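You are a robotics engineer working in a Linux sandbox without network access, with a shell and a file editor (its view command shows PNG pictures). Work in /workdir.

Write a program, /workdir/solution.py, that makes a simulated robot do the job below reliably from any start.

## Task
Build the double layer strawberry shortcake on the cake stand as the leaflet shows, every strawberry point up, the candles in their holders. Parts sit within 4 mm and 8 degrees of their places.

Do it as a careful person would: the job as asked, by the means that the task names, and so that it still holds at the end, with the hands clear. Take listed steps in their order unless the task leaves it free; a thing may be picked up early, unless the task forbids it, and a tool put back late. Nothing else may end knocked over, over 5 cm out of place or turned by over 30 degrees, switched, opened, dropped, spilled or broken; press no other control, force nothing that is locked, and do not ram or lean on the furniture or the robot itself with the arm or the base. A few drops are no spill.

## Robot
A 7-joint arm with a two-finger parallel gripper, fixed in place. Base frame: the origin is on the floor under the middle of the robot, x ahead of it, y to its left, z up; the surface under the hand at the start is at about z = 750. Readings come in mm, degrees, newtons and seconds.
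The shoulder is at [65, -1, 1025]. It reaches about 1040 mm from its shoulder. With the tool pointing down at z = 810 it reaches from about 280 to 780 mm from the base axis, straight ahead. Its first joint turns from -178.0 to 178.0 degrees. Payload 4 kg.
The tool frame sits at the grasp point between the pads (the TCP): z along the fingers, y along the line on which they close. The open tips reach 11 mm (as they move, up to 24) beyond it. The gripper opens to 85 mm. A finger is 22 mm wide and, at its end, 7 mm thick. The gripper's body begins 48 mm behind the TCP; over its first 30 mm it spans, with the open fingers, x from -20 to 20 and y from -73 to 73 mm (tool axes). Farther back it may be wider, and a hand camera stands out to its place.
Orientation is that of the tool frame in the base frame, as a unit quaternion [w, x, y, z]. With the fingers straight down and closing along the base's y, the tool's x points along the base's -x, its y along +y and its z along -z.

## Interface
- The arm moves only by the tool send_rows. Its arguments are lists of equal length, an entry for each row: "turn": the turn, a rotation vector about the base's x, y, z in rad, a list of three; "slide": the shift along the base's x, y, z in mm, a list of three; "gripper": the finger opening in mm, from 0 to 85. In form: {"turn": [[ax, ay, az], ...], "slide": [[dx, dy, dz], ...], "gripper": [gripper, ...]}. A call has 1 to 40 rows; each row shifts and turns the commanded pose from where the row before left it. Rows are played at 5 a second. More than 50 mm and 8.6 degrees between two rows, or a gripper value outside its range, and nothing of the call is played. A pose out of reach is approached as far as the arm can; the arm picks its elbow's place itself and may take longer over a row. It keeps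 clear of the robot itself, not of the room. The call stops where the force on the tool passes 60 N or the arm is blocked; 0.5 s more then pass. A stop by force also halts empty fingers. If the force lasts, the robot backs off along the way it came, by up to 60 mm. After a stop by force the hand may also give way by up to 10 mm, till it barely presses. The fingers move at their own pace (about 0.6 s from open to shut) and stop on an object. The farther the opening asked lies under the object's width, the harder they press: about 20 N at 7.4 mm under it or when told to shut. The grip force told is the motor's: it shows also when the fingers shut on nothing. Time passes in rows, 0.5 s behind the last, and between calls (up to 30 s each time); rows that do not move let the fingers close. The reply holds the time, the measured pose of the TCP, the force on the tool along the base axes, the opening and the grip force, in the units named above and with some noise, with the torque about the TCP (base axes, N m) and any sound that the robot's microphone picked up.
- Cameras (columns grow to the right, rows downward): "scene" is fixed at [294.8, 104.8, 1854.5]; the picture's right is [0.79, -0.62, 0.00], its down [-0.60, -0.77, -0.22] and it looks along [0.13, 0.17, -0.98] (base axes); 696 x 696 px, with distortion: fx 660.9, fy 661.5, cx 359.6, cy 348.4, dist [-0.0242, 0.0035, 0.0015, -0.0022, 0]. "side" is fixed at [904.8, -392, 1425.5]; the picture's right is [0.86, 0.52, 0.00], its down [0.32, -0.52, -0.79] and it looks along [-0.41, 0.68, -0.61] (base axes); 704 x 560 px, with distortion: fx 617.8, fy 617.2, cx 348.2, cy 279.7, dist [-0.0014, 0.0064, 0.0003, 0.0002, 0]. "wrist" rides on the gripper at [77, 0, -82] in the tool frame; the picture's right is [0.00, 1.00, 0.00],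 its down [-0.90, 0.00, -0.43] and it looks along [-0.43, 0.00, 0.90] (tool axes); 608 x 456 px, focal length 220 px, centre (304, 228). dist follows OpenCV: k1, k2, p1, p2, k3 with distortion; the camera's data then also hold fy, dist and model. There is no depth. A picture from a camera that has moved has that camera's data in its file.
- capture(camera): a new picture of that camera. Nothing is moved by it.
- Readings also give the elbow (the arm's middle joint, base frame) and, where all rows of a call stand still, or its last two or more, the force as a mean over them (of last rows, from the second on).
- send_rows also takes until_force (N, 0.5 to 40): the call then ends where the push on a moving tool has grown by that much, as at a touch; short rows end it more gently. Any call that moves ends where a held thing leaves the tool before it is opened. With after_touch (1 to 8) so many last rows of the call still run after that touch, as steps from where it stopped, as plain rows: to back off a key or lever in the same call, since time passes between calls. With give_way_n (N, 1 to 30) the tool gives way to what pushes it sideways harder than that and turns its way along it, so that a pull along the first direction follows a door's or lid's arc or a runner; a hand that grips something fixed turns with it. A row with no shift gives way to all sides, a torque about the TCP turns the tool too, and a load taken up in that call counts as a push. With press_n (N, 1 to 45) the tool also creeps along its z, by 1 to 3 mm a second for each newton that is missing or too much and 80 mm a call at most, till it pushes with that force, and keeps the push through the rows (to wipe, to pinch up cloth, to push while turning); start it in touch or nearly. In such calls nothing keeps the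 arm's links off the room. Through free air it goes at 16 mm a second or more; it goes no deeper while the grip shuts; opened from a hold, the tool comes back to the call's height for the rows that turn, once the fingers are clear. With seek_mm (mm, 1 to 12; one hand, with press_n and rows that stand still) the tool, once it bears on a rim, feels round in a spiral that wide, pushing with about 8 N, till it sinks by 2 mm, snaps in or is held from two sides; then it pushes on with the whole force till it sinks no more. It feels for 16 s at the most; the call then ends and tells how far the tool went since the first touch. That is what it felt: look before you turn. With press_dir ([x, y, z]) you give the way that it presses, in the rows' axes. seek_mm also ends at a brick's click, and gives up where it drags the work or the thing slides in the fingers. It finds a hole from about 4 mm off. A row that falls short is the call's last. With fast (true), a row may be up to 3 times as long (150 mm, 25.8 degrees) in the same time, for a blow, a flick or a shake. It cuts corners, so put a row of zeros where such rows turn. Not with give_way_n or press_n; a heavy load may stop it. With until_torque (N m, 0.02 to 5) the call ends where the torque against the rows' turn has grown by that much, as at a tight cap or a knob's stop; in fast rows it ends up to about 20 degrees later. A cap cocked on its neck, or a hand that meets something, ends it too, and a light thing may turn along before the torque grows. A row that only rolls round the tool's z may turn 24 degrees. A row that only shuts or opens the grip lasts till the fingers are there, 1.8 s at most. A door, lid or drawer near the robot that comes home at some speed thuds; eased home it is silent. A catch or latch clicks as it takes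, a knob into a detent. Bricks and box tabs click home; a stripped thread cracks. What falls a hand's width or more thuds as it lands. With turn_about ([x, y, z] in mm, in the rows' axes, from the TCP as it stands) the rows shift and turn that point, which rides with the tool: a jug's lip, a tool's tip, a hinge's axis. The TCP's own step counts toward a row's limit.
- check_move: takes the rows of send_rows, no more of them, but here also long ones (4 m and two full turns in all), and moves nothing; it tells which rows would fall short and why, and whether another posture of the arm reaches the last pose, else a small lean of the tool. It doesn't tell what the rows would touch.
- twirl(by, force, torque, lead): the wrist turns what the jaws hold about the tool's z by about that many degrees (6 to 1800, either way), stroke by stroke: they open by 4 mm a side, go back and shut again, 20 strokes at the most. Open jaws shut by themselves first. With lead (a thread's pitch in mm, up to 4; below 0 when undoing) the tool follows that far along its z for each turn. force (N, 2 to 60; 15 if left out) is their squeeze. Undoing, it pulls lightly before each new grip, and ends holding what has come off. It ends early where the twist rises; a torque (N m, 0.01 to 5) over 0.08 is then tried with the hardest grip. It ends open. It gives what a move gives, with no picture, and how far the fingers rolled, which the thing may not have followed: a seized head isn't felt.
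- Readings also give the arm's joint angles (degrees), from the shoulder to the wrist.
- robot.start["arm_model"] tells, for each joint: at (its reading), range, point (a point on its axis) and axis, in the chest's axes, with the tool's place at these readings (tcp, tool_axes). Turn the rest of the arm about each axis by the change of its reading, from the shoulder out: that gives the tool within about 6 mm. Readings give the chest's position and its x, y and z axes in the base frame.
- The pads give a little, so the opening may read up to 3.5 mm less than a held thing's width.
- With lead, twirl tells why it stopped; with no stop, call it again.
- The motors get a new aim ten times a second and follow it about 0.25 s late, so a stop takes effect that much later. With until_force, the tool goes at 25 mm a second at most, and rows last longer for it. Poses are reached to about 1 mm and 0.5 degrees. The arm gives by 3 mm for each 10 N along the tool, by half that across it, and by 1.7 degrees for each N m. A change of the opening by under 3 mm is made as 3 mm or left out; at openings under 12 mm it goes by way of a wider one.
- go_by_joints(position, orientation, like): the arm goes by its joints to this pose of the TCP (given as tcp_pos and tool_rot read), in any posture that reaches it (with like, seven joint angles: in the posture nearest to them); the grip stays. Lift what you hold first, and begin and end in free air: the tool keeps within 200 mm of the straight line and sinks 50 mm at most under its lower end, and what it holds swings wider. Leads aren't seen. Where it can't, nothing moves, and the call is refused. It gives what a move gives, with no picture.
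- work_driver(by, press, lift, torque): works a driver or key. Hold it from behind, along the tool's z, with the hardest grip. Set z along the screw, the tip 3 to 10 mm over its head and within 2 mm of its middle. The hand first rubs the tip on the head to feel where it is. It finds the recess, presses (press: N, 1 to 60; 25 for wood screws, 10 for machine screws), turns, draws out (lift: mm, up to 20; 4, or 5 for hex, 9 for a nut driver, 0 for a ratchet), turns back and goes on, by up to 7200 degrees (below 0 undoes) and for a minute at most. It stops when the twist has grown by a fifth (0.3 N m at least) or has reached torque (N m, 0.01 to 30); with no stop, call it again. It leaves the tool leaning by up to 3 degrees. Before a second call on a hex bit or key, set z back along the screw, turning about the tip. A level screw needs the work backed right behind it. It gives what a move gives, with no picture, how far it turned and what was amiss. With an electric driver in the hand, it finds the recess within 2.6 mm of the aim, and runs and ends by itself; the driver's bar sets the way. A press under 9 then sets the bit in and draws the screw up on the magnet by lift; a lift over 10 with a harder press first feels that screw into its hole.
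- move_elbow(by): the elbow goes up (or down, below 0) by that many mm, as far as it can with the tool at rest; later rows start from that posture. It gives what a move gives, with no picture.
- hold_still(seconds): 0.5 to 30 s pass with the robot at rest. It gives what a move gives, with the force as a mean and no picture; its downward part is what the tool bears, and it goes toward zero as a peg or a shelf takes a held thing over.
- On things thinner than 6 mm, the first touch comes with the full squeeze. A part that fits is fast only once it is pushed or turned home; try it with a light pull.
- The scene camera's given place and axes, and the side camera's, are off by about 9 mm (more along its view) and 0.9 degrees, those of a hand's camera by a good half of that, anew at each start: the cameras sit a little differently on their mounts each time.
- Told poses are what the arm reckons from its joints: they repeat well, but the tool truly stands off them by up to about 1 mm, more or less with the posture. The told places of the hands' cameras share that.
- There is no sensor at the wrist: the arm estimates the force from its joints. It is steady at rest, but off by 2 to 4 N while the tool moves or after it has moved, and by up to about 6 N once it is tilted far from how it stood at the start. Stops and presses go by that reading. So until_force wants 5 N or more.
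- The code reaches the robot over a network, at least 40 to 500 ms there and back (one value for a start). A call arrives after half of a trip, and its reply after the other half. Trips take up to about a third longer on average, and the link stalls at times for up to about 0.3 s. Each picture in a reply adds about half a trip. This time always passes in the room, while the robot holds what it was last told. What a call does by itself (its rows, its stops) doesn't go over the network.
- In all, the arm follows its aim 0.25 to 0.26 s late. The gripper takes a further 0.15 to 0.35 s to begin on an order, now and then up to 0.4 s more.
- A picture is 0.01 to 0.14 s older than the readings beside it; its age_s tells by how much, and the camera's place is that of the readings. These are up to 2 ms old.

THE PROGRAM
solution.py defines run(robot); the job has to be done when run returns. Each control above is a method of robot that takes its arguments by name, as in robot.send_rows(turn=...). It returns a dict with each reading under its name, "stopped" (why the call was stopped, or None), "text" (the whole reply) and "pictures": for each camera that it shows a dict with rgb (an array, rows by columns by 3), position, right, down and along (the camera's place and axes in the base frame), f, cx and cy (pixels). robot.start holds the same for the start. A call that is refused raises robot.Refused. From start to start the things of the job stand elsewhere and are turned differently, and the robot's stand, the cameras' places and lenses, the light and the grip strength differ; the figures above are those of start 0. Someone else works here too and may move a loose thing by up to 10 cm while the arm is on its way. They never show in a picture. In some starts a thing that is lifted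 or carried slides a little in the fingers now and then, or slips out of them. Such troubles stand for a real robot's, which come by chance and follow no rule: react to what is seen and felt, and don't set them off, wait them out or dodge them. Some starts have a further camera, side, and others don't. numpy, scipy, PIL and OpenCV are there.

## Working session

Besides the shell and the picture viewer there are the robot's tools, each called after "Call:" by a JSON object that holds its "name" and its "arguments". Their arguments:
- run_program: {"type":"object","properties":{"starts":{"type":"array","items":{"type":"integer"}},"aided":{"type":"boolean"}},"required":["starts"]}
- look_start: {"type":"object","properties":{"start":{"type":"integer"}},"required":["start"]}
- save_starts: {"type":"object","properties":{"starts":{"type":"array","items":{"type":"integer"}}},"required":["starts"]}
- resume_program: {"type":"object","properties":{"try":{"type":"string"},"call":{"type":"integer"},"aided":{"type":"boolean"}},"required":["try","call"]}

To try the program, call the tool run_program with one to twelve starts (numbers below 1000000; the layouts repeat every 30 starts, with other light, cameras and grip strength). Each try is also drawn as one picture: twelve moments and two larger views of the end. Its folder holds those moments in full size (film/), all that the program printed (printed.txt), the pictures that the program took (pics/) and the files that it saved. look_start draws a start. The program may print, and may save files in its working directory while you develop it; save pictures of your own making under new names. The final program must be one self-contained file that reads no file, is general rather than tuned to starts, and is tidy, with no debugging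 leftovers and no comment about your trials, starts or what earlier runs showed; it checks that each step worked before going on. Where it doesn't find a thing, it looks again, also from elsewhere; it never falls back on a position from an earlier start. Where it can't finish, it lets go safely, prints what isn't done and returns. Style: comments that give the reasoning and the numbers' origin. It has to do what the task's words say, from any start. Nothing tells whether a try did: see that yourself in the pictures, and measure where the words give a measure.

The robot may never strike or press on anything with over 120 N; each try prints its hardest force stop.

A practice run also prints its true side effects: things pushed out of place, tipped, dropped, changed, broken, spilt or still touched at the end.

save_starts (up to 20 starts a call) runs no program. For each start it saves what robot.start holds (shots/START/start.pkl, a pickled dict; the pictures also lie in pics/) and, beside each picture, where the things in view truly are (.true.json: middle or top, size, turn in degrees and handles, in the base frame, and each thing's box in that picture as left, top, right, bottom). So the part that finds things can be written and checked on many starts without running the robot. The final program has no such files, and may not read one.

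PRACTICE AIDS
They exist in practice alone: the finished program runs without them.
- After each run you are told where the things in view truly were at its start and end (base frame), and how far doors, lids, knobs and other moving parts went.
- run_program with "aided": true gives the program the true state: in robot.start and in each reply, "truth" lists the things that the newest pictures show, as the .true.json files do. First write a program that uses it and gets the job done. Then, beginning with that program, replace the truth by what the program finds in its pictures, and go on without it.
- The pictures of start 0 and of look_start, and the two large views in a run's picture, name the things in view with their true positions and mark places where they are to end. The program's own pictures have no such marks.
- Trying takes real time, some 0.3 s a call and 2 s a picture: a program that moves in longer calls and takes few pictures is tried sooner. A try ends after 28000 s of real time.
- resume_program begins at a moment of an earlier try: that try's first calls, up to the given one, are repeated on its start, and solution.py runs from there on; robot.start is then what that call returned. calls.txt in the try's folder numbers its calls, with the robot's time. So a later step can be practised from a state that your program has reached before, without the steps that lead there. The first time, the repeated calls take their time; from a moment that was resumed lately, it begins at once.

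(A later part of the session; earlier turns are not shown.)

Call:
{"name": "run_program", "arguments": {"starts": [45,40,30,49,42,75], "aided": true}}

```text
start 45: the program ran to its end; ended at 421 s after 139 calls; force stops 0; side effects: none; picture: runs/069_start45/film.png
truly, at the start (base frame, mm): cake stand middle [541.0, 374.0, 777.0], turned -46.0 degrees; bottom sponge layer middle [361.0, 596.0, 825.0], turned -36.0 degrees; top sponge layer middle [758.0, 186.0, 816.0], turned -36.0 degrees; hulled strawberry middle [291.0, 361.0, 777.0], turned -46.0 degrees; hulled strawberry middle [314.0, 433.0, 777.0], turned 1.0 degrees; hulled strawberry middle [238.0, 410.0, 777.0], turned 48.0 degrees; hulled strawberry middle [263.0, 484.0, 777.0], turned 95.0 degrees; hulled strawberry middle [192.0, 465.0, 777.0], turned 142.0 degrees; hulled strawberry middle [209.0, 532.0, 777.0], turned -171.0 degrees; hulled strawberry middle [144.0, 519.0, 777.0], turned -124.0 degrees; hulled strawberry middle [520.0, 123.0, 777.0], turned -77.0 degrees; hulled strawberry middle [590.0, 141.0, 777.0], turned -30.0 degrees; hulled strawberry middle [574.0, 75.0, 777.0], turned 17.0 degrees; hulled strawberry middle [639.0, 88.0, 777.0], turned 64.0 degrees; hulled strawberry middle [622.0, 21.0, 777.0], turned 111.0 degrees; hulled strawberry middle [693.0, 41.0, 777.0], turned 158.0 degrees
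truly, at the end (base frame, mm): cake stand middle [541.0, 373.0, 777.0], turned -46.0 degrees; bottom sponge layer middle [370.0, 586.0, 825.0], turned -31.0 degrees; top sponge layer middle [758.0, 186.0, 816.0], turned -36.0 degrees; hulled strawberry middle [291.0, 361.0, 777.0], turned -46.0 degrees; hulled strawberry middle [314.0, 433.0, 777.0], turned 1.0 degrees; hulled strawberry middle [238.0, 410.0, 777.0], turned 48.0 degrees; hulled strawberry middle [263.0, 484.0, 777.0], turned 95.0 degrees; hulled strawberry middle [192.0, 465.0, 777.0], turned 142.0 degrees; hulled strawberry middle [209.0, 532.0, 777.0], turned -171.0 degrees; hulled strawberry middle [144.0, 519.0, 777.0], turned -124.0 degrees; hulled strawberry middle [520.0, 123.0, 777.0], turned -77.0 degrees; hulled strawberry middle [590.0, 141.0, 777.0], turned -30.0 degrees; hulled strawberry middle [574.0, 75.0, 777.0], turned 17.0 degrees; hulled strawberry middle [639.0, 88.0, 777.0], turned 64.0 degrees; hulled strawberry middle [622.0, 21.0, 777.0], turned 111.0 degrees; hulled strawberry middle [694.0, 41.0, 777.0], turned 158.0 degrees

start 40: the program crashed; ended at 299 s after 103 calls; force stops 0; side effects: cake lower broken; picture: runs/069_start40/film.png
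truly, at the start (base frame, mm): cake stand middle [556.0, 353.0, 777.0], turned -45.0 degrees; bottom sponge layer middle [372.0, 572.0, 825.0], turned -35.0 degrees; top sponge layer middle [775.0, 170.0, 816.0], turned -35.0 degrees; hulled strawberry middle [306.0, 337.0, 777.0], turned -45.0 degrees; hulled strawberry middle [327.0, 409.0, 777.0], turned 2.0 degrees; hulled strawberry middle [252.0, 385.0, 777.0], turned 49.0 degrees; hulled strawberry middle [276.0, 459.0, 777.0], turned 96.0 degrees; hulled strawberry middle [205.0, 439.0, 777.0], turned 143.0 degrees; hulled strawberry middle [221.0, 506.0, 777.0], turned -170.0 degrees; hulled strawberry middle [156.0, 492.0, 777.0], turned -123.0 degrees; hulled strawberry middle [539.0, 103.0, 777.0], turned -76.0 degrees; hulled strawberry middle [609.0, 122.0, 777.0], turned -29.0 degrees; hulled strawberry middle [594.0, 56.0, 777.0], turned 18.0 degrees; hulled strawberry middle [659.0, 70.0, 777.0], turned 65.0 degrees; hulled strawberry middle [643.0, 3.0, 777.0], turned 112.0 degrees; hulled strawberry middle [714.0, 23.0, 777.0], turned 159.0 degrees
truly, at the end (base frame, mm): cake stand middle [556.0, 353.0, 777.0], turned -45.0 degrees; bottom sponge layer middle [359.0, 567.0, 825.0], turned -21.0 degrees; top sponge layer middle [775.0, 170.0, 816.0], turned -35.0 degrees; hulled strawberry middle [306.0, 337.0, 777.0], turned -45.0 degrees; hulled strawberry middle [327.0, 409.0, 777.0], turned 2.0 degrees; hulled strawberry middle [253.0, 385.0, 777.0], turned 49.0 degrees; hulled strawberry middle [276.0, 459.0, 777.0], turned 96.0 degrees; hulled strawberry middle [205.0, 439.0, 777.0], turned 143.0 degrees; hulled strawberry middle [221.0, 506.0, 777.0], turned -170.0 degrees; hulled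 strawberry middle [156.0, 492.0, 777.0], turned -123.0 degrees; hulled strawberry middle [539.0, 103.0, 777.0], turned -76.0 degrees; hulled strawberry middle [609.0, 122.0, 777.0], turned -29.0 degrees; hulled strawberry middle [594.0, 56.0, 777.0], turned 18.0 degrees; hulled strawberry middle [659.0, 70.0, 777.0], turned 65.0 degrees; hulled strawberry middle [643.0, 3.0, 777.0], turned 112.0 degrees; hulled strawberry middle [714.0, 23.0, 777.0], turned 159.0 degrees
Traceback (most recent call last):
  File "solution.py", line 1582, in run
    try: (globals().get('experiment') or _run)(PROXY)
         ~~~~~~~~~~~~~~~~~~~~~~~~~~~~~~~~~~~~~^^^^^^^
  File "solution.py", line 1608, in experiment
    LOG('trial',name,' '.join(o),f'squash {before:.1f} -> {scale(job,layer,d):.1f}')
                                                           ~~~~~^^^^^^^^^^^^^
  File "solution.py", line 1586, in scale
    view=job.find_layer(layer,layer.pos[2]); P=np.array([s[:2] for s,_ in layer.marks])
  File "solution.py", line 878, in find_layer
    raise Trouble('a sponge layer was not found lying level')
<run_path>.Trouble: a sponge layer was not found lying level

start 30: the program ran to its end; ended at 385 s after 140 calls; force stops 0; side effects: none; picture: runs/069_start30/film.png
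truly, at the start (base frame, mm): cake stand middle [547.0, 365.0, 777.0], turned -45.0 degrees; bottom sponge layer middle [363.0, 584.0, 825.0], turned -35.0 degrees; top sponge layer middle [767.0, 181.0, 816.0], turned -35.0 degrees; hulled strawberry middle [298.0, 349.0, 777.0], turned -45.0 degrees; hulled strawberry middle [319.0, 421.0, 777.0], turned 2.0 degrees; hulled strawberry middle [244.0, 397.0, 777.0], turned 49.0 degrees; hulled strawberry middle [268.0, 471.0, 777.0], turned 96.0 degrees; hulled strawberry middle [197.0, 451.0, 777.0], turned 143.0 degrees; hulled strawberry middle [212.0, 518.0, 777.0], turned -170.0 degrees; hulled strawberry middle [148.0, 504.0, 777.0], turned -123.0 degrees; hulled strawberry middle [530.0, 114.0, 777.0], turned -76.0 degrees; hulled strawberry middle [600.0, 133.0, 777.0], turned -29.0 degrees; hulled strawberry middle [585.0, 67.0, 777.0], turned 18.0 degrees; hulled strawberry middle [650.0, 81.0, 777.0], turned 65.0 degrees; hulled strawberry middle [633.0, 14.0, 777.0], turned 112.0 degrees; hulled strawberry middle [705.0, 34.0, 777.0], turned 159.0 degrees
truly, at the end (base frame, mm): cake stand middle [547.0, 365.0, 777.0], turned -45.0 degrees; bottom sponge layer middle [352.0, 581.0, 825.0], turned -38.0 degrees; top sponge layer middle [766.0, 181.0, 816.0], turned -35.0 degrees; hulled strawberry middle [298.0, 349.0, 777.0], turned -45.0 degrees; hulled strawberry middle [319.0, 421.0, 777.0], turned 2.0 degrees; hulled strawberry middle [244.0, 397.0, 777.0], turned 49.0 degrees; hulled strawberry middle [267.0, 471.0, 777.0], turned 96.0 degrees; hulled strawberry middle [196.0, 451.0, 777.0], turned 143.0 degrees; hulled strawberry middle [212.0, 518.0, 777.0], turned -170.0 degrees; hulled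 strawberry middle [148.0, 504.0, 777.0], turned -123.0 degrees; hulled strawberry middle [530.0, 114.0, 777.0], turned -76.0 degrees; hulled strawberry middle [600.0, 133.0, 777.0], turned -29.0 degrees; hulled strawberry middle [585.0, 67.0, 777.0], turned 18.0 degrees; hulled strawberry middle [650.0, 81.0, 777.0], turned 65.0 degrees; hulled strawberry middle [633.0, 14.0, 777.0], turned 112.0 degrees; hulled strawberry middle [705.0, 34.0, 777.0], turned 159.0 degrees

start 49: the program ran to its end; ended at 411 s after 139 calls; force stops 0; side effects: none; picture: runs/069_start49/film.png
truly, at the start (base frame, mm): cake stand middle [547.0, 365.0, 777.0], turned -45.0 degrees; bottom sponge layer middle [363.0, 584.0, 825.0], turned -35.0 degrees; top sponge layer middle [767.0, 181.0, 816.0], turned -35.0 degrees; hulled strawberry middle [298.0, 349.0, 777.0], turned -45.0 degrees; hulled strawberry middle [319.0, 421.0, 777.0], turned 2.0 degrees; hulled strawberry middle [244.0, 397.0, 777.0], turned 49.0 degrees; hulled strawberry middle [268.0, 471.0, 777.0], turned 96.0 degrees; hulled strawberry middle [197.0, 451.0, 777.0], turned 143.0 degrees; hulled strawberry middle [212.0, 518.0, 777.0], turned -170.0 degrees; hulled strawberry middle [148.0, 504.0, 777.0], turned -123.0 degrees; hulled strawberry middle [530.0, 114.0, 777.0], turned -76.0 degrees; hulled strawberry middle [600.0, 133.0, 777.0], turned -29.0 degrees; hulled strawberry middle [585.0, 67.0, 777.0], turned 18.0 degrees; hulled strawberry middle [650.0, 81.0, 777.0], turned 65.0 degrees; hulled strawberry middle [633.0, 14.0, 777.0], turned 112.0 degrees; hulled strawberry middle [705.0, 34.0, 777.0], turned 159.0 degrees
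truly, at the end (base frame, mm): cake stand middle [547.0, 365.0, 777.0], turned -45.0 degrees; bottom sponge layer middle [348.0, 583.0, 825.0], turned -41.0 degrees; top sponge layer middle [766.0, 181.0, 816.0], turned -35.0 degrees; hulled strawberry middle [298.0, 349.0, 777.0], turned -45.0 degrees; hulled strawberry middle [319.0, 421.0, 777.0], turned 2.0 degrees; hulled strawberry middle [244.0, 397.0, 777.0], turned 49.0 degrees; hulled strawberry middle [267.0, 471.0, 777.0], turned 96.0 degrees; hulled strawberry middle [196.0, 451.0, 777.0], turned 143.0 degrees; hulled strawberry middle [212.0, 518.0, 777.0], turned -170.0 degrees; hulled strawberry middle [148.0, 504.0, 777.0], turned -123.0 degrees; hulled strawberry middle [530.0, 114.0, 777.0], turned -76.0 degrees; hulled strawberry middle [600.0, 133.0, 777.0], turned -29.0 degrees; hulled strawberry middle [585.0, 67.0, 777.0], turned 18.0 degrees; hulled strawberry middle [650.0, 81.0, 777.0], turned 65.0 degrees; hulled strawberry middle [633.0, 14.0, 777.0], turned 112.0 degrees; hulled strawberry middle [705.0, 34.0, 777.0], turned 159.0 degrees

start 42: the program ran to its end; ended at 395 s after 141 calls; force stops 0; side effects: none; picture: runs/069_start42/film.png
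truly, at the start (base frame, mm): cake stand middle [547.0, 365.0, 777.0], turned -45.0 degrees; bottom sponge layer middle [363.0, 584.0, 825.0], turned -35.0 degrees; top sponge layer middle [767.0, 181.0, 816.0], turned -35.0 degrees; hulled strawberry middle [298.0, 349.0, 777.0], turned -45.0 degrees; hulled strawberry middle [319.0, 421.0, 777.0], turned 2.0 degrees; hulled strawberry middle [244.0, 397.0, 777.0], turned 49.0 degrees; hulled strawberry middle [268.0, 471.0, 777.0], turned 96.0 degrees; hulled strawberry middle [197.0, 451.0, 777.0], turned 143.0 degrees; hulled strawberry middle [212.0, 518.0, 777.0], turned -170.0 degrees; hulled strawberry middle [148.0, 504.0, 777.0], turned -123.0 degrees; hulled strawberry middle [530.0, 114.0, 777.0], turned -76.0 degrees; hulled strawberry middle [600.0, 133.0, 777.0], turned -29.0 degrees; hulled strawberry middle [585.0, 67.0, 777.0], turned 18.0 degrees; hulled strawberry middle [650.0, 81.0, 777.0], turned 65.0 degrees; hulled strawberry middle [633.0, 14.0, 777.0], turned 112.0 degrees; hulled strawberry middle [705.0, 34.0, 777.0], turned 159.0 degrees
truly, at the end (base frame, mm): cake stand middle [547.0, 365.0, 777.0], turned -45.0 degrees; bottom sponge layer middle [358.0, 581.0, 825.0], turned -39.0 degrees; top sponge layer middle [766.0, 181.0, 816.0], turned -35.0 degrees; hulled strawberry middle [298.0, 349.0, 777.0], turned -45.0 degrees; hulled strawberry middle [319.0, 421.0, 777.0], turned 2.0 degrees; hulled strawberry middle [244.0, 397.0, 777.0], turned 49.0 degrees; hulled strawberry middle [267.0, 471.0, 777.0], turned 96.0 degrees; hulled strawberry middle [196.0, 451.0, 777.0], turned 143.0 degrees; hulled strawberry middle [212.0, 518.0, 777.0], turned -170.0 degrees; hulled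 strawberry middle [148.0, 504.0, 777.0], turned -123.0 degrees; hulled strawberry middle [530.0, 114.0, 777.0], turned -76.0 degrees; hulled strawberry middle [600.0, 133.0, 777.0], turned -29.0 degrees; hulled strawberry middle [585.0, 67.0, 777.0], turned 18.0 degrees; hulled strawberry middle [650.0, 81.0, 777.0], turned 65.0 degrees; hulled strawberry middle [633.0, 14.0, 777.0], turned 112.0 degrees; hulled strawberry middle [705.0, 34.0, 777.0], turned 159.0 degrees

start 75: the program ran to its end; ended at 389 s after 140 calls; force stops 0; side effects: none; picture: runs/069_start75/film.png
truly, at the start (base frame, mm): cake stand middle [541.0, 374.0, 777.0], turned -46.0 degrees; bottom sponge layer middle [361.0, 596.0, 825.0], turned -36.0 degrees; top sponge layer middle [758.0, 186.0, 816.0], turned -36.0 degrees; hulled strawberry middle [291.0, 361.0, 777.0], turned -46.0 degrees; hulled strawberry middle [314.0, 433.0, 777.0], turned 1.0 degrees; hulled strawberry middle [238.0, 410.0, 777.0], turned 48.0 degrees; hulled strawberry middle [263.0, 484.0, 777.0], turned 95.0 degrees; hulled strawberry middle [192.0, 465.0, 777.0], turned 142.0 degrees; hulled strawberry middle [209.0, 532.0, 777.0], turned -171.0 degrees; hulled strawberry middle [144.0, 519.0, 777.0], turned -124.0 degrees; hulled strawberry middle [520.0, 123.0, 777.0], turned -77.0 degrees; hulled strawberry middle [590.0, 141.0, 777.0], turned -30.0 degrees; hulled strawberry middle [574.0, 75.0, 777.0], turned 17.0 degrees; hulled strawberry middle [639.0, 88.0, 777.0], turned 64.0 degrees; hulled strawberry middle [622.0, 21.0, 777.0], turned 111.0 degrees; hulled strawberry middle [693.0, 41.0, 777.0], turned 158.0 degrees
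truly, at the end (base frame, mm): cake stand middle [541.0, 374.0, 777.0], turned -46.0 degrees; bottom sponge layer middle [370.0, 579.0, 825.0], turned -28.0 degrees; top sponge layer middle [758.0, 186.0, 816.0], turned -36.0 degrees; hulled strawberry middle [291.0, 361.0, 777.0], turned -46.0 degrees; hulled strawberry middle [314.0, 433.0, 777.0], turned 1.0 degrees; hulled strawberry middle [238.0, 410.0, 777.0], turned 48.0 degrees; hulled strawberry middle [263.0, 484.0, 777.0], turned 95.0 degrees; hulled strawberry middle [192.0, 465.0, 777.0], turned 142.0 degrees; hulled strawberry middle [209.0, 532.0, 777.0], turned -171.0 degrees; hulled strawberry middle [144.0, 519.0, 777.0], turned -124.0 degrees; hulled strawberry middle [520.0, 123.0, 777.0], turned -77.0 degrees; hulled strawberry middle [590.0, 141.0, 777.0], turned -30.0 degrees; hulled strawberry middle [574.0, 75.0, 777.0], turned 17.0 degrees; hulled strawberry middle [639.0, 88.0, 777.0], turned 64.0 degrees; hulled strawberry middle [622.0, 21.0, 777.0], turned 111.0 degrees; hulled strawberry middle [694.0, 41.0, 777.0], turned 158.0 degrees
```

```bash
cd /workdir; for r in runs/069*; do echo $r; grep '^strength\|^trial\|Error\|Trouble' $r/log.txt | cut -c1-400; done
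```

```text
runs/069_start30
strength 34.8
trial A 25.7/1.6 20.8/8.8 | 20.5/7.9 20.5/6.7 20.1/6.8(STOP row 22:) squash 0.7 -> 3.1
trial B 20.5/3.3(STOP row 8: ) | 19.5/0.1 20.1/1.6 19.5/0.1 squash -0.5 -> -0.2
trial C 25.7/0.7 24.1/6.6 21.1/7.5 | 20.8/6.9 20.8/6.7 20.8/6.0 squash -2.9 -> -2.9
trial D 25.7/2.2 20.8/7.8 | 20.5/7.4 20.5/7.0 20.5/6.3 squash -0.9 -> -0.7
trial B 20.5/7.1 | 20.5/6.8 20.5/6.6 20.5/6.1 squash 2.8 -> 2.7
trial C 26.4/0.3 24.4/5.5 20.8/7.0 | 20.8/6.9 20.8/6.4 20.8/6.3 squash 0.6 -> 0.7
trial D 25.1/2.3 21.1/7.0 | 20.8/5.4 20.8/5.6 20.5/5.4 squash -2.6 -> -2.8
trial A 26.1/0.6 20.8/7.2 | 20.8/7.0 20.8/6.8 20.8/7.1 squash -1.0 -> 0.6
runs/069_start40
strength 33.5
trial D 24.8/2.5 20.8/8.7 | 20.8/5.0 20.8/5.2 20.8/4.6 squash 0.5 -> 3.2
trial A 25.6/0.7 20.8/7.9 | 20.3/6.7 20.3/6.4 20.0/5.5 squash 0.3 -> -1.8
trial B 20.8/9.9 | 20.0/4.2 20.3/4.7 20.3/4.4 squash -3.0 -> 1.2
trial C 25.6/0.7 23.7/7.0 18.4/36.6(STOP row 8: ) | 19.5/0.6(STOP row 7: ) 20.8/4.6(STOP row 6: ) 20.3/3.2 squash 0.0 -> 0.0
    raise Trouble('a sponge layer was not found lying level')
<run_path>.Trouble: a sponge layer was not found lying level
runs/069_start42
strength 21.0
trial C 26.5/0.7 24.4/10.0 21.2/8.2 | 20.7/5.3 20.7/5.7 20.7/5.2 squash 0.6 -> 2.3
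trial D 24.4/0.7 20.5/2.5 | 19.6/0.4(STOP row 3: ) 20.0/1.8 19.6/0.0 squash -1.0 -> 0.4
trial A 26.0/0.4 21.6/8.2 | 20.7/6.6 20.5/6.6 20.5/6.6 squash -3.1 -> -1.0
trial B 20.7/7.2 | 20.5/6.2 20.5/6.1 20.5/6.1 squash 0.7 -> -0.4
trial D 25.3/1.3 20.7/6.6 | 20.7/6.2 20.7/5.8 20.7/5.5 squash 0.9 -> 1.3
trial A 25.5/1.0 21.2/8.0 | 20.7/5.4 20.7/5.5 20.7/5.0 squash 0.7 -> -1.2
trial B 20.7/7.1 | 20.0/5.0 20.5/4.9 20.5/4.6 squash -1.0 -> -0.4
trial C 26.0/0.4 23.9/7.9 20.7/8.1 | 20.7/5.4 20.7/5.7 20.7/5.6 squash 0.9 -> 0.8
runs/069_start45
strength 33.0
trial C 26.7/1.2 22.8/0.0 20.4/6.2 | 19.5/3.0 18.9/0.0(STOP row 1: ) 18.9/0.1 squash 0.6 -> 0.8
trial D 24.3/0.2 19.2/0.0 | 19.2/0.2 19.2/0.0 19.2/0.1 squash 0.3 -> -0.1
trial A 25.5/1.2 20.7/9.2 | 20.4/7.6 20.4/8.0 20.4/7.8 squash -0.6 -> -0.2
trial B 20.4/6.8 | 20.4/7.1 20.4/6.7 20.4/6.7 squash -0.2 -> 0.1
trial D 27.9/0.3(STOP row 8: ) 21.3/10.6 | 20.7/4.4 21.3/6.0 21.3/5.6 squash -0.4 -> 0.6
trial A 25.5/0.5 20.7/9.0 | 20.4/7.3 20.4/8.0 20.4/7.7 squash -0.0 -> -0.5
trial B 20.7/7.7 | 20.7/7.0 20.7/6.9 20.7/7.4 squash -0.5 -> -0.5
trial C 26.1/0.4 24.3/9.8 20.7/10.2 | 20.4/8.6 20.7/5.9 20.7/5.3 squash 0.3 -> 1.1
runs/069_start49
strength 27.0
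trial C 25.6/0.0 23.9/9.8 20.7/8.1 | 20.3/7.5 20.3/6.9 20.3/7.5 squash 0.5 -> 1.0
trial D 24.3/0.5 19.9/5.1 | 18.8/0.6(STOP row 4: ) 18.8/1.0 18.4/0.0 squash 0.2 -> 0.2
trial A 25.6/1.0 21.3/8.5 | 20.7/6.5 20.7/6.5 20.7/6.5 squash -1.2 -> -1.2
trial B 20.3/9.7 | 20.3/4.7 20.3/5.2 20.3/5.5 squash 0.5 -> 1.6
trial D 25.6/1.8 20.7/7.0 | 20.7/7.3 20.7/7.3 20.7/7.8 squash 1.5 -> 1.3
trial A 25.6/1.3 20.7/10.4 | 20.3/8.0 20.7/5.5 20.7/5.2 squash -0.3 -> -0.3
trial B 20.3/7.4 | 19.9/6.8 19.9/5.9 19.9/6.3 squash -0.7 -> -1.1
trial C 25.6/0.2 23.6/7.6 20.3/9.9 | 20.3/7.0 20.3/7.2 20.3/7.4 squash -0.7 -> -0.3
runs/069_start75
strength 34.6
trial C 25.7/0.8 23.8/8.8 20.5/8.5 | 20.5/8.1 20.1/7.7 29.0/0.1(STOP row 30:) squash 0.6 -> 0.3
trial D 24.4/0.0 19.1/0.1 | 19.1/0.1 19.1/0.4 19.1/0.2 squash -0.0 -> 0.3
trial A 26.1/0.5 20.5/9.7 | 20.5/5.9 20.8/6.3 20.8/6.7 squash -0.6 -> 2.3
trial B 20.5/5.1 | 20.5/5.7 20.5/6.0 20.5/5.2 squash -0.0 -> 0.1
trial D 24.8/1.5(STOP row 6: ) 21.1/8.6 | 20.8/7.3 20.8/7.1 20.8/7.1 squash -1.8 -> -1.8
trial A 25.7/2.1 20.1/8.8 | 20.1/6.0(STOP row 7: ) 20.5/5.5(STOP row 19:) 20.1/5.5(STOP row 16:) squash 0.1 -> 3.6
trial B 20.1/6.7 | 20.1/6.8 20.1/6.5 20.1/6.1 squash -0.8 -> 3.0
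trial C 26.4/0.1 24.1/6.0 20.5/7.9 | 20.5/8.0 20.5/7.6 20.5/7.1 squash -4.0 -> -4.2
```

```bash
cd /workdir; cat src/p1_geometry.py src/p2_kit.py src/p3_vision.py
```

```text
import contextlib
import itertools
from collections import namedtuple

import cv2
import numpy as np
from scipy import ndimage
from scipy.optimize import least_squares
from scipy.spatial.transform import Rotation

# ---------------------------------------------------------------------------------------------
# Geometry. Lengths are in mm, angles in degrees, forces in N, all in the base frame.
# ---------------------------------------------------------------------------------------------

UP = np.array([0., 0., 1.])
Pose = namedtuple('Pose', 'pos rot')


def flat(azimuth, length=1.):
    """The level vector of this direction and length."""
    return length * np.array([np.cos(np.radians(azimuth)), np.sin(np.radians(azimuth)), 0.])


def azimuth_of(vector):
    return np.degrees(np.arctan2(vector[1], vector[0]))


def wrap(angle, period=360.):
    return (angle + period / 2) % period - period / 2


def at(point, z):
    """The point, moved to the height z."""
    return np.array([point[0], point[1], z], float)


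def apart(a, b):
    """The distance of two points as seen from above."""
    return float(np.hypot(a[0] - b[0], a[1] - b[1]))


def spin(axis, angle):
    return Rotation.from_rotvec(np.radians(angle) * np.asarray(axis, float)).as_matrix()


def standing(pos, yaw=0.):
    return Pose(np.array(pos, float), spin(UP, yaw))


def pointed(pos, axis):
    """A pose of a round thing whose own z lies along `axis`."""
    return Pose(pos, spin(flat(azimuth_of(axis) + 90), np.degrees(np.arctan2(np.hypot(*axis[:2]), axis[2]))))


def yaw_of(pose):
    return azimuth_of(pose.rot[:, 0])


def tilt_of(pose):
    return np.degrees(np.arccos(np.clip(pose.rot[2, 2], -1, 1)))


def placed(pose, points):
    """Points of a body's own frame, for the body at this pose."""
    return pose.pos + np.asarray(points, float) @ pose.rot.T


def chain(outer, inner):
    return Pose(placed(outer, inner.pos), outer.rot @ inner.rot)


def inverse(pose):
    return Pose(-pose.pos @ pose.rot, pose.rot.T)


def turned(pose, rot, pivot):
    return Pose(pivot + rot @ (pose.pos - pivot), rot @ pose.rot)


def shifted(pose, by):
    return Pose(pose.pos + by, pose.rot)


def between(start, end, share):
    turn = Rotation.from_matrix(end.rot @ start.rot.T).as_rotvec(degrees=True)
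    return Pose(start.pos + (end.pos - start.pos) * share, spin(turn, share) @ start.rot)


def varied(pose, change):
    """The pose, shifted by change[:3] and turned by change[3:] along and about its own axes."""
    return chain(pose, Pose(change[:3], spin(change[3:], 1.)))


# ---------------------------------------------------------------------------------------------
# The kit. Sizes were measured in calibrated hand-camera pictures and by touch. Where a thing
# stands, and how high the board lies, is never assumed: that is looked up in every run.
# ---------------------------------------------------------------------------------------------

STAND_RADIUS = 122.7
RIM_HEIGHT = 28.7         # the stand's rim, above the board
DISH_HEIGHT = 24.2        # the floor of its dish, above the board
TIN_RADIUS = 62.          # each layer waits on an upturned tin that stands loose on the board
TIN_HEIGHT = 28.
LAYER_RADIUS = 97.5
LAYER_THICKNESS = 38.     # a layer's frame sits in the middle of its upper face
PEAK_HEIGHT = 32.6        # the cream peaks of the bottom layer, which carry the top layer
HOLDER_HEIGHT = 14.2
BERRY_WIDTH = 27.4
CANDLE_FOOT = 9.          # above the board, while the candle stands in its socket
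SOCKET_DEPTH = 13.        # so much of it is hidden there, and again in its holder

PEAKS = [flat(22.5 + 45 * k, 80.) for k in range(8)]
GAPS = [flat(45 * k, 76.) for k in range(8)]          # the lower berries go between the peaks
RINGS = [flat(60 * k, 72.) for k in range(6)]         # the upper ones into rings of cream
HOLDERS = [flat(90 + 120 * k, 27.) for k in range(3)]

# A shape is a list of convex parts. `contrast` is the mix of red, green and blue that is higher
# inside the part's outline than outside it, or None where the light decides which side is darker.
Part = namedtuple('Part', 'cloud contrast')


def lathe(profile, contrast, centre=np.zeros(3), steps=36):
    """A round part, from its (height, radius) pairs."""
    angles = np.linspace(0, 360, steps, endpoint=False)
    return Part(np.array([centre + flat(a, r) + z * UP for z, r in profile for a in angles]), contrast)


STAND = [lathe([(RIM_HEIGHT, STAND_RADIUS)], (-1, 0, 1), steps=120)]
PEAK_PARTS = [[lathe([(3.4, 15.5), (30.4, 10.2)], None, 1.007 * peak)] for peak in PEAKS]
MOUND = [lathe([(10., 37.3)], None, steps=60)]   # of cream, in the middle of the bottom layer
HOLDER_PARTS = ([lathe([(HOLDER_HEIGHT, 4.3)], (-1, -1, 0), holder) for holder in HOLDERS]
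                + [lathe([(0, 7.7), (HOLDER_HEIGHT, 7.7)], (0, 1, -1.2), holder) for holder in HOLDERS])
RING_PARTS = [[lathe([(4.8, 14.4)], (-1, -1, -1), ring), lathe([(5.6, 20.6)], (1, 1, 1), ring)] for ring in RINGS]
BERRY = [lathe([(-1.2, 5.9), (.8, 8.5), (2.3, 10.6), (3.8, 12.1), (6, 13.2), (8.2, 13.6), (11, 13.7), (13.5, 13.3),
                (16, 12.5), (19.6, 11), (23.7, 8.8), (26.5, 6.8), (28.9, 4.6)], (.6, -1, 0))]
# A candle's frame sits at its foot. Besides the whole of it, there is what stands out of a socket
# or holder, and what stands out of the fingers.
CANDLE = [lathe([(0, 2.), (3, 3.8), (65.5, 3.8), (68.5, 2.)], (1, -2, 1), steps=24)]
CANDLE_TOP = [lathe([(SOCKET_DEPTH, 3.85), (65.5, 3.8), (68.5, 2.)], (1, -2, 1), steps=24)]
CANDLE_END = [lathe([(0, 2.), (3, 3.8), (28, 3.8)], (1, -2, 1), steps=24)]


class Layer:
    """A sponge layer, and where it was last seen. It serves wherever a pose does."""

    pos = rot = None
    tin = None         # the middle of its tin's upper face
    touched = False    # until it is, it lies right over that tin

    @property
    def pose(self):
        return Pose(self.pos, self.rot)

    def note(self, pose):
        self.pos, self.rot = pose
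        if not self.touched:
            self.tin = self.pos - LAYER_THICKNESS * UP

    def deform(self, strain):
        """From now on, all that is on the layer is taken to be moved by this matrix."""
        self.shape = [Part(part.cloud @ strain, part.contrast) for part in type(self).shape]
        self.knobs = [knob @ strain for knob in type(self).knobs]


class BottomLayer(Layer):
    shape = sum(PEAK_PARTS, []) + MOUND
    marks = list(zip(PEAKS, PEAK_PARTS))   # these show how far it is squashed
    period = 45                            # it looks the same after a turn by so much
    places = GAPS                          # of its berries
    # What it is nudged by: the knobs, their width, and how high above the layer the tips meet them.
    knobs, knob_width, knob_height = PEAKS, 26.5, 8.
    friction_radius = 82.                  # from how far pushes of known length turn it


class TopLayer(Layer):
    shape = HOLDER_PARTS + sum(RING_PARTS, [])
    marks = list(zip(RINGS, RING_PARTS))
    period = 120
    places = RINGS
    knobs, knob_width, knob_height = HOLDERS, 15.4, 6.
    friction_radius = 59.

    def deform(self, strain):
        """Its berries have to go where the rings went."""
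        super().deform(strain)
        self.places = [ring @ strain for ring in RINGS]


class View:
    """A picture and its camera. `mount` corrects the told camera pose, in the camera's axes."""

    def __init__(self, picture, mount=np.zeros(6)):
        axes = np.column_stack([picture['right'], picture['down'], picture['along']])
        self.told = Pose(np.array(picture['position'], float), Rotation.from_matrix(axes).as_matrix())
        self.camera = varied(self.told, mount)
        self.focal = np.array([picture['f'], picture.get('fy', picture['f'])])
        # The told centre counts from the corner of the first pixel, arrays from its middle.
        self.centre = np.array([picture['cx'], picture['cy']]) - .5
        self.rgb = cv2.GaussianBlur(picture['rgb'].astype(np.float32), (0, 0), .7)
        # Ratios of colours are differences of logarithms; the offset calms the grain in the dark.
        self.log = np.log(self.rgb + 10)

    def project(self, points, camera=None):
        camera = self.camera if camera is None else camera
        local = (points - camera.pos) @ camera.rot
        return local[..., :2] / np.maximum(local[..., 2:], 1.) * self.focal + self.centre

    def ray(self, pixel):
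        return self.camera.rot @ np.append((pixel - self.centre) / self.focal, 1.)

    def on_level(self, pixel, z):
        ray = self.ray(pixel)
        return self.camera.pos + ray * (z - self.camera.pos[2]) / ray[2]

    def shows(self, pixels, margin=2):
        size = np.array(self.rgb.shape[1::-1])
        return np.all((pixels >= margin) & (pixels < size - 1 - margin), axis=-1)


def sample(image, pixels):
    """The image's values at an array (rows, columns, 2) of pixels."""
    return cv2.remap(image, pixels.astype(np.float32), None, cv2.INTER_LINEAR, borderMode=cv2.BORDER_REPLICATE)


def outline(view, part, pose):
    """Evenly spread points on a part's outline, in the body's frame, and their outward normals in the picture."""
    pixels = view.project(placed(pose, part.cloud))
    corner = cv2.convexHull(pixels.astype(np.float32), returnPoints=False).ravel()
    corner = np.append(corner, corner[0])
    sides = np.diff(pixels[corner], axis=0)
    length = np.linalg.norm(sides, axis=1) + 1e-9
    ends = np.cumsum(length)
    along = np.linspace(0, ends[-1], int(np.clip(ends[-1] / 2.5, 20, 160)), endpoint=False)
    k = np.searchsorted(ends, along)
    rest = ((ends[k] - along) / length[k])[:, None]
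    points = part.cloud[corner[k]] * rest + part.cloud[corner[k + 1]] * (1 - rest)
    return points, sides[k, ::-1] * [1, -1] / length[k, None]


Edges = namedtuple('Edges', 'view points normals pixels weights')


def find_edges(view, shape, pose, reach):
    """For each point of the outline, the strongest step of colour within `reach` pixels across it."""
    offsets = np.arange(-reach - 1, reach + 1.01, .5)
    middles = offsets[1:-1]
    found = []
    for part in shape:
        points, normals = outline(view, part, pose)
        pixels = view.project(placed(pose, points))
        profile = sample(view.rgb, pixels[:, None] + normals[:, None] * offsets[:, None])
        step = profile[:, :-2] - profile[:, 2:]
        step = np.linalg.norm(step, axis=2) if part.contrast is None else np.maximum(step @ part.contrast, 1e-6)
        best = middles[np.argmax(step * np.exp(-.5 * (middles / reach) ** 2), axis=1)]
        step = step * (abs(middles - best[:, None]) <= 1.5)
        height = step.max(axis=1)
        crest = np.maximum(step - .5 * height[:, None], 0) + 1e-9
        # Faint steps count less; 3 grey levels a pixel is about the cameras' grain.
        weights = np.minimum(height / max(np.median(height), 3.), 1.) * view.shows(pixels)
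        found.append((points, normals, pixels + normals * (crest @ middles / crest.sum(axis=1))[:, None], weights))
    return Edges(view, *map(np.concatenate, zip(*found)))


def edge_gaps(edges, pose, camera=None):
    """How many pixels each found edge lies inside the body's outline."""
    return ((edges.view.project(placed(pose, edges.points), camera) - edges.pixels) * edges.normals).sum(axis=1)


def fit(views, shape, pose, free, reaches=(6, 3, 2)):
    """Moves a shape's outline onto the edges in the pictures. `free` lists the entries of `varied`
    that may change. Returns the pose and the share of the outline that then lies on an edge."""
    basis = np.eye(6)[list(free)]
    for reach in reaches:
        found = [find_edges(view, shape, pose, reach) for view in views]
        weights = np.concatenate([edges.weights for edges in found])

        def gaps(x):
            return np.concatenate([edge_gaps(edges, varied(pose, x @ basis)) for edges in found])

        # The faint pull toward no change keeps a freedom that the pictures do not show at rest.
        x = least_squares(lambda x: np.append(weights * gaps(x), .02 * x), np.zeros(len(basis)),
                          loss='cauchy', f_scale=reach / 4, max_nfev=15).x
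        share = np.mean(weights * (abs(gaps(x)) < 1))
        pose = varied(pose, x @ basis)
    return pose, share


def blobs(mask, least):
    """The pixels of each patch of the mask that has at least so many."""
    labels, _ = ndimage.label(ndimage.binary_fill_holes(mask))
    found = []
    for k, box in enumerate(ndimage.find_objects(labels)):
        rows, columns = np.nonzero(labels[box] == k + 1)
        if len(rows) >= least:
            found.append(np.column_stack([columns + box[1].start, rows + box[0].start]))
    return found


def find_discs(view, mix, z, radius, around, span, hidden=.25):
    """Level discs whose `mix` of log colours is higher than that of their surroundings, the clearest
    first, as (contrast, centre). The contrast must hold all the way round but for the `hidden`
    share, which the corners of the leaflet and the links of the arm do not manage."""
    cell = 4
    steps = np.arange(-span - radius, span + radius, cell)
    grid = np.dstack([*np.meshgrid(steps + around[0], steps + around[1]), np.full((len(steps),) * 2, z)])
    pixels = view.project(grid)
    plan = ndimage.gaussian_filter(sample(view.log @ np.float32(mix), pixels), 1.)

    def beside(angle, distance):
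        return np.roll(plan, -np.round(flat(angle, distance / cell)[1::-1]).astype(int), axis=(0, 1))

    falls = [beside(a, radius - 12) - beside(a, radius + 12) for a in range(0, 360, 15)]
    score = np.quantile(falls, hidden, axis=0) + .1 * np.mean(falls, axis=0)
    score *= view.shows(pixels) & (np.linalg.norm(grid[..., :2] - around[:2], axis=2) < span)
    peaks = (score == ndimage.maximum_filter(score, int(2 * radius / cell))) & (score > .1)
    return sorted(zip(score[peaks], grid[peaks]), key=lambda disc: -disc[0])


def fit_layer(view, layer, z):
    """Fits a layer that lies level at this height, within 2 cm of where it was and turned any way.
    Returns its pose, and by how many standard deviations that beats the other poses tried."""
    slopes = np.dstack([cv2.Sobel(view.log, -1, *order) for order in ((1, 0), (0, 1))])
    edginess = ndimage.gaussian_filter(np.sqrt(np.linalg.norm(slopes, axis=2)), 1.)
    edginess -= ndimage.gaussian_filter(edginess, 5.)
    if isinstance(layer, BottomLayer):   # its berries would pass for peaks
        edginess[ndimage.binary_dilation(red_mask(view), iterations=4)] = 0
    steps = np.arange(-21, 22, 3.)
    shifts = np.array([[x, y, 0] for x in steps for y in steps])
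    poses = [standing(at(layer.pos, z), yaw_of(layer) + turn) for turn in np.arange(-layer.period / 2, layer.period / 2, 2.5)]
    outlines = [placed(pose, np.concatenate([outline(view, part, pose)[0] for part in layer.shape])) for pose in poses]
    scores = np.array([sample(edginess, view.project(points + shifts[:, None])).mean(axis=1) for points in outlines])
    turn, shift = np.unravel_index(scores.argmax(), scores.shape)
    pose, _ = fit([view], layer.shape, shifted(poses[turn], shifts[shift]), (0, 1, 5), (4, 3, 2, 2))
    return pose, (scores.max() - scores.mean()) / scores.std()


def fit_holders(view, top):
    """The top layer's pose by its holders alone, for work on them from close by."""
    return fit([view], top.shape[:len(HOLDER_PARTS)], top.pose, (0, 1), (4, 2))[0]


def strain_of(view, layer):
    """A pinch can leave the whole sponge a few percent narrower, which takes its marks out of their
    circle. Returns that as a matrix. Up to 0.7 % is what a layer that was never touched seems to have."""
    spots = np.array([spot[:2] for spot, _ in layer.marks])
    seen = np.array([placed(chain(inverse(layer), fit([view], parts, layer.pose, (0, 1))[0]), spot)[:2] for spot, parts in layer.marks])
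    _, (wide, narrow), axes = np.linalg.svd(np.linalg.lstsq(spots, seen, rcond=None)[0])
    across = at(axes[1], 0)
    return np.eye(3) - max(1 - narrow / wide - .007, 0) * np.outer(across, across)


def pinkness(view):
    """log(R B / G G): about 0 for wood, cream and steel, 0.5 to 0.9 for the candles, over 1 for the
    berries and under -0.6 for the holders. The median takes out the camera's colour cast."""
    pink = view.log @ np.float32([1, -2, 1])
    return pink - np.median(pink)


def red_mask(view):
    """Berries are the only things both pinker than a candle and twice as red as blue."""
    red = (pinkness(view) > .6) & (view.log[..., 0] - view.log[..., 2] > .75)
    return ndimage.binary_opening(ndimage.binary_fill_holes(red), iterations=2)


def pink_mask(view):
    pink = (pinkness(view) > .35) & (view.log[..., 0] - view.log[..., 2] < .9) & (view.rgb[..., 0] > 60)
    return pink & ~ndimage.binary_dilation(red_mask(view), iterations=4)


def covered(view, shape, spots):
    """The pixels of things that stand at these spots, with a margin of three."""
    mask = np.zeros(view.rgb.shape[:2], np.uint8)
    for spot in spots:
        pixels = view.project(spot + shape[0].cloud)
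        if view.shows(pixels).any():
            cv2.fillConvexPoly(mask, cv2.convexHull(np.clip(pixels, -2000, 2000).round().astype(np.int32)), 1)
    return ndimage.binary_dilation(mask, iterations=3)


def crossing(views, patches):
    """The point that is nearest to the rays through the middles of the patches."""
    rays = [view.ray(patch.mean(axis=0)) for view, patch in zip(views, patches)]
    across = [np.eye(3) - np.outer(ray, ray) / (ray @ ray) for ray in rays]
    return np.linalg.solve(sum(across), sum(a @ view.camera.pos for a, view in zip(across, views)))


def fit_stray_berry(views, patches):
    """Tries the berry standing, lying in eight directions and upside down, and keeps the best fit.
    Its outline is nearly round from any side, so a close call goes to standing, as most do."""
    middle = crossing(views, patches)
    axes = [UP, -UP] + [flat(azimuth) for azimuth in range(0, 360, 45)]
    return max((fit(views, BERRY, pointed(middle - 13 * axis, axis), range(5), (5, 3, 2, 2)) for axis in axes),
               key=lambda fitted: fitted[1] + .07 * (tilt_of(fitted[0]) < 12))


def fit_stray_candle(views, patches):
    """The candle lies in the plane through each camera and the long axis of its patch. Its ends are
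    shaped alike, so the wick has to tell which is the top."""
    planes = []
    for view, patch in zip(views, patches):
        middle = patch.mean(axis=0)
        _, spread, axes = np.linalg.svd(patch - middle, full_matrices=False)
        planes.append(np.cross(view.ray(middle), view.ray(middle + axes[0] * (spread[0] - spread[1]))))
    axis = np.linalg.svd(planes)[2][-1]
    middle = crossing(views, patches)
    # Where an end is hidden, the middle of the patch is not that of the candle.
    pose, share = max((fit(views, CANDLE, pointed(middle - half * axis, axis), range(5)) for half in (34, 24, 44)),
                      key=lambda fitted: fitted[1])

    def wick(candle):   # how much the line 2 to 6 mm beyond the top differs from both its sides
        total = 0.
        for view in views:
            pixels = view.project(placed(candle, np.outer(np.linspace(70.5, 74.5, 9), UP)))
            along = pixels[-1] - pixels[0]
            across = 2.5 * along[::-1] * [1, -1] / (np.linalg.norm(along) + 1e-9)
            left, line, right = sample(view.log, np.array([pixels - across, pixels, pixels + across])).mean(axis=2)
            total += np.sqrt(np.maximum((line - left) * (line - right), 0)).mean()
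        return total

    return max(pose, pointed(placed(pose, 68.5 * UP), -pose.rot[:, 2]), key=wick), share


# `area` is the least that counts as such a thing in a picture, in square mm: a third of a berry,
# and a fifth of a candle. `radius` is the height of its middle when it lies.
Kind = namedtuple('Kind', 'name shape mask area radius fit')
BERRIES = Kind('berry', BERRY, red_mask, 210., 13., fit_stray_berry)
CANDLES = Kind('candle', CANDLE, pink_mask, 100., 4., fit_stray_candle)


def find_rims(view, board, around, span=150, hidden=.25):
    """Roughly where the picture shows the stand, by its blue rim: a list of one place or none."""
    discs = find_discs(view, (-1, 0, 1), board + RIM_HEIGHT, STAND_RADIUS, around, span, hidden)
    # The rim's contrast with the board is about 0.6.
    return [at(centre, board) for contrast, centre in discs[:1] if contrast > .3]


def calibrate(views, stand):
    """Finds how the hand camera sits on its mount, from berries that stand on the board and were seen
    from many sides, and from the stand's wide rim, which tells distances best. Returns that and the
    berries' places, or None."""
    board = stand.pos[2]
    shapes, spots, sightings = [], [], []
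    for view in views:
        targets = [(BERRY, at(view.on_level(patch.mean(axis=0), board + 13), board), (4, 2), .7)
                   for patch in blobs(red_mask(view), 50) if view.shows(patch, 4).all()]
        targets += [(STAND, spot, (10, 4, 2), .8) for spot in find_rims(view, board, stand.pos)]
        for shape, spot, reaches, least in targets:
            pose, share = fit([view], shape, standing(spot), (0, 1, 2), reaches)
            if share > least and abs(pose.pos[2] - board) < 40:
                # The berries stand 7 cm apart, and the uncorrected camera errs by less than 3 cm.
                if all(apart(spot, other) > 30 for other in spots):
                    shapes.append(shape)
                    spots.append(spot)
                k = np.argmin([apart(spot, other) for other in spots])
                sightings.append((k, find_edges(view, shape, pose, 2)))
    if len(sightings) < 2 * len(spots) or len(spots) < 6:
        return None

    def gaps(x):
        return np.concatenate([edges.weights * edge_gaps(edges, standing(at(x[6 + 2 * k:], board)),
                                                         varied(edges.view.told, x[:6])) for k, edges in sightings])

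    x = np.append(np.zeros(6), np.array(spots)[:, :2])
    for loss in ('soft_l1', 'cauchy'):   # the second one lets go of a thing that was moved meanwhile
        x = least_squares(gaps, x, loss=loss, f_scale=.5, x_scale='jac', max_nfev=40).x
    if np.median(abs(gaps(x))) > .5:
        return None
    return x[:6], [at(spot, board) for shape, spot in zip(shapes, x[6:].reshape(-1, 2)) if shape is BERRY]
```

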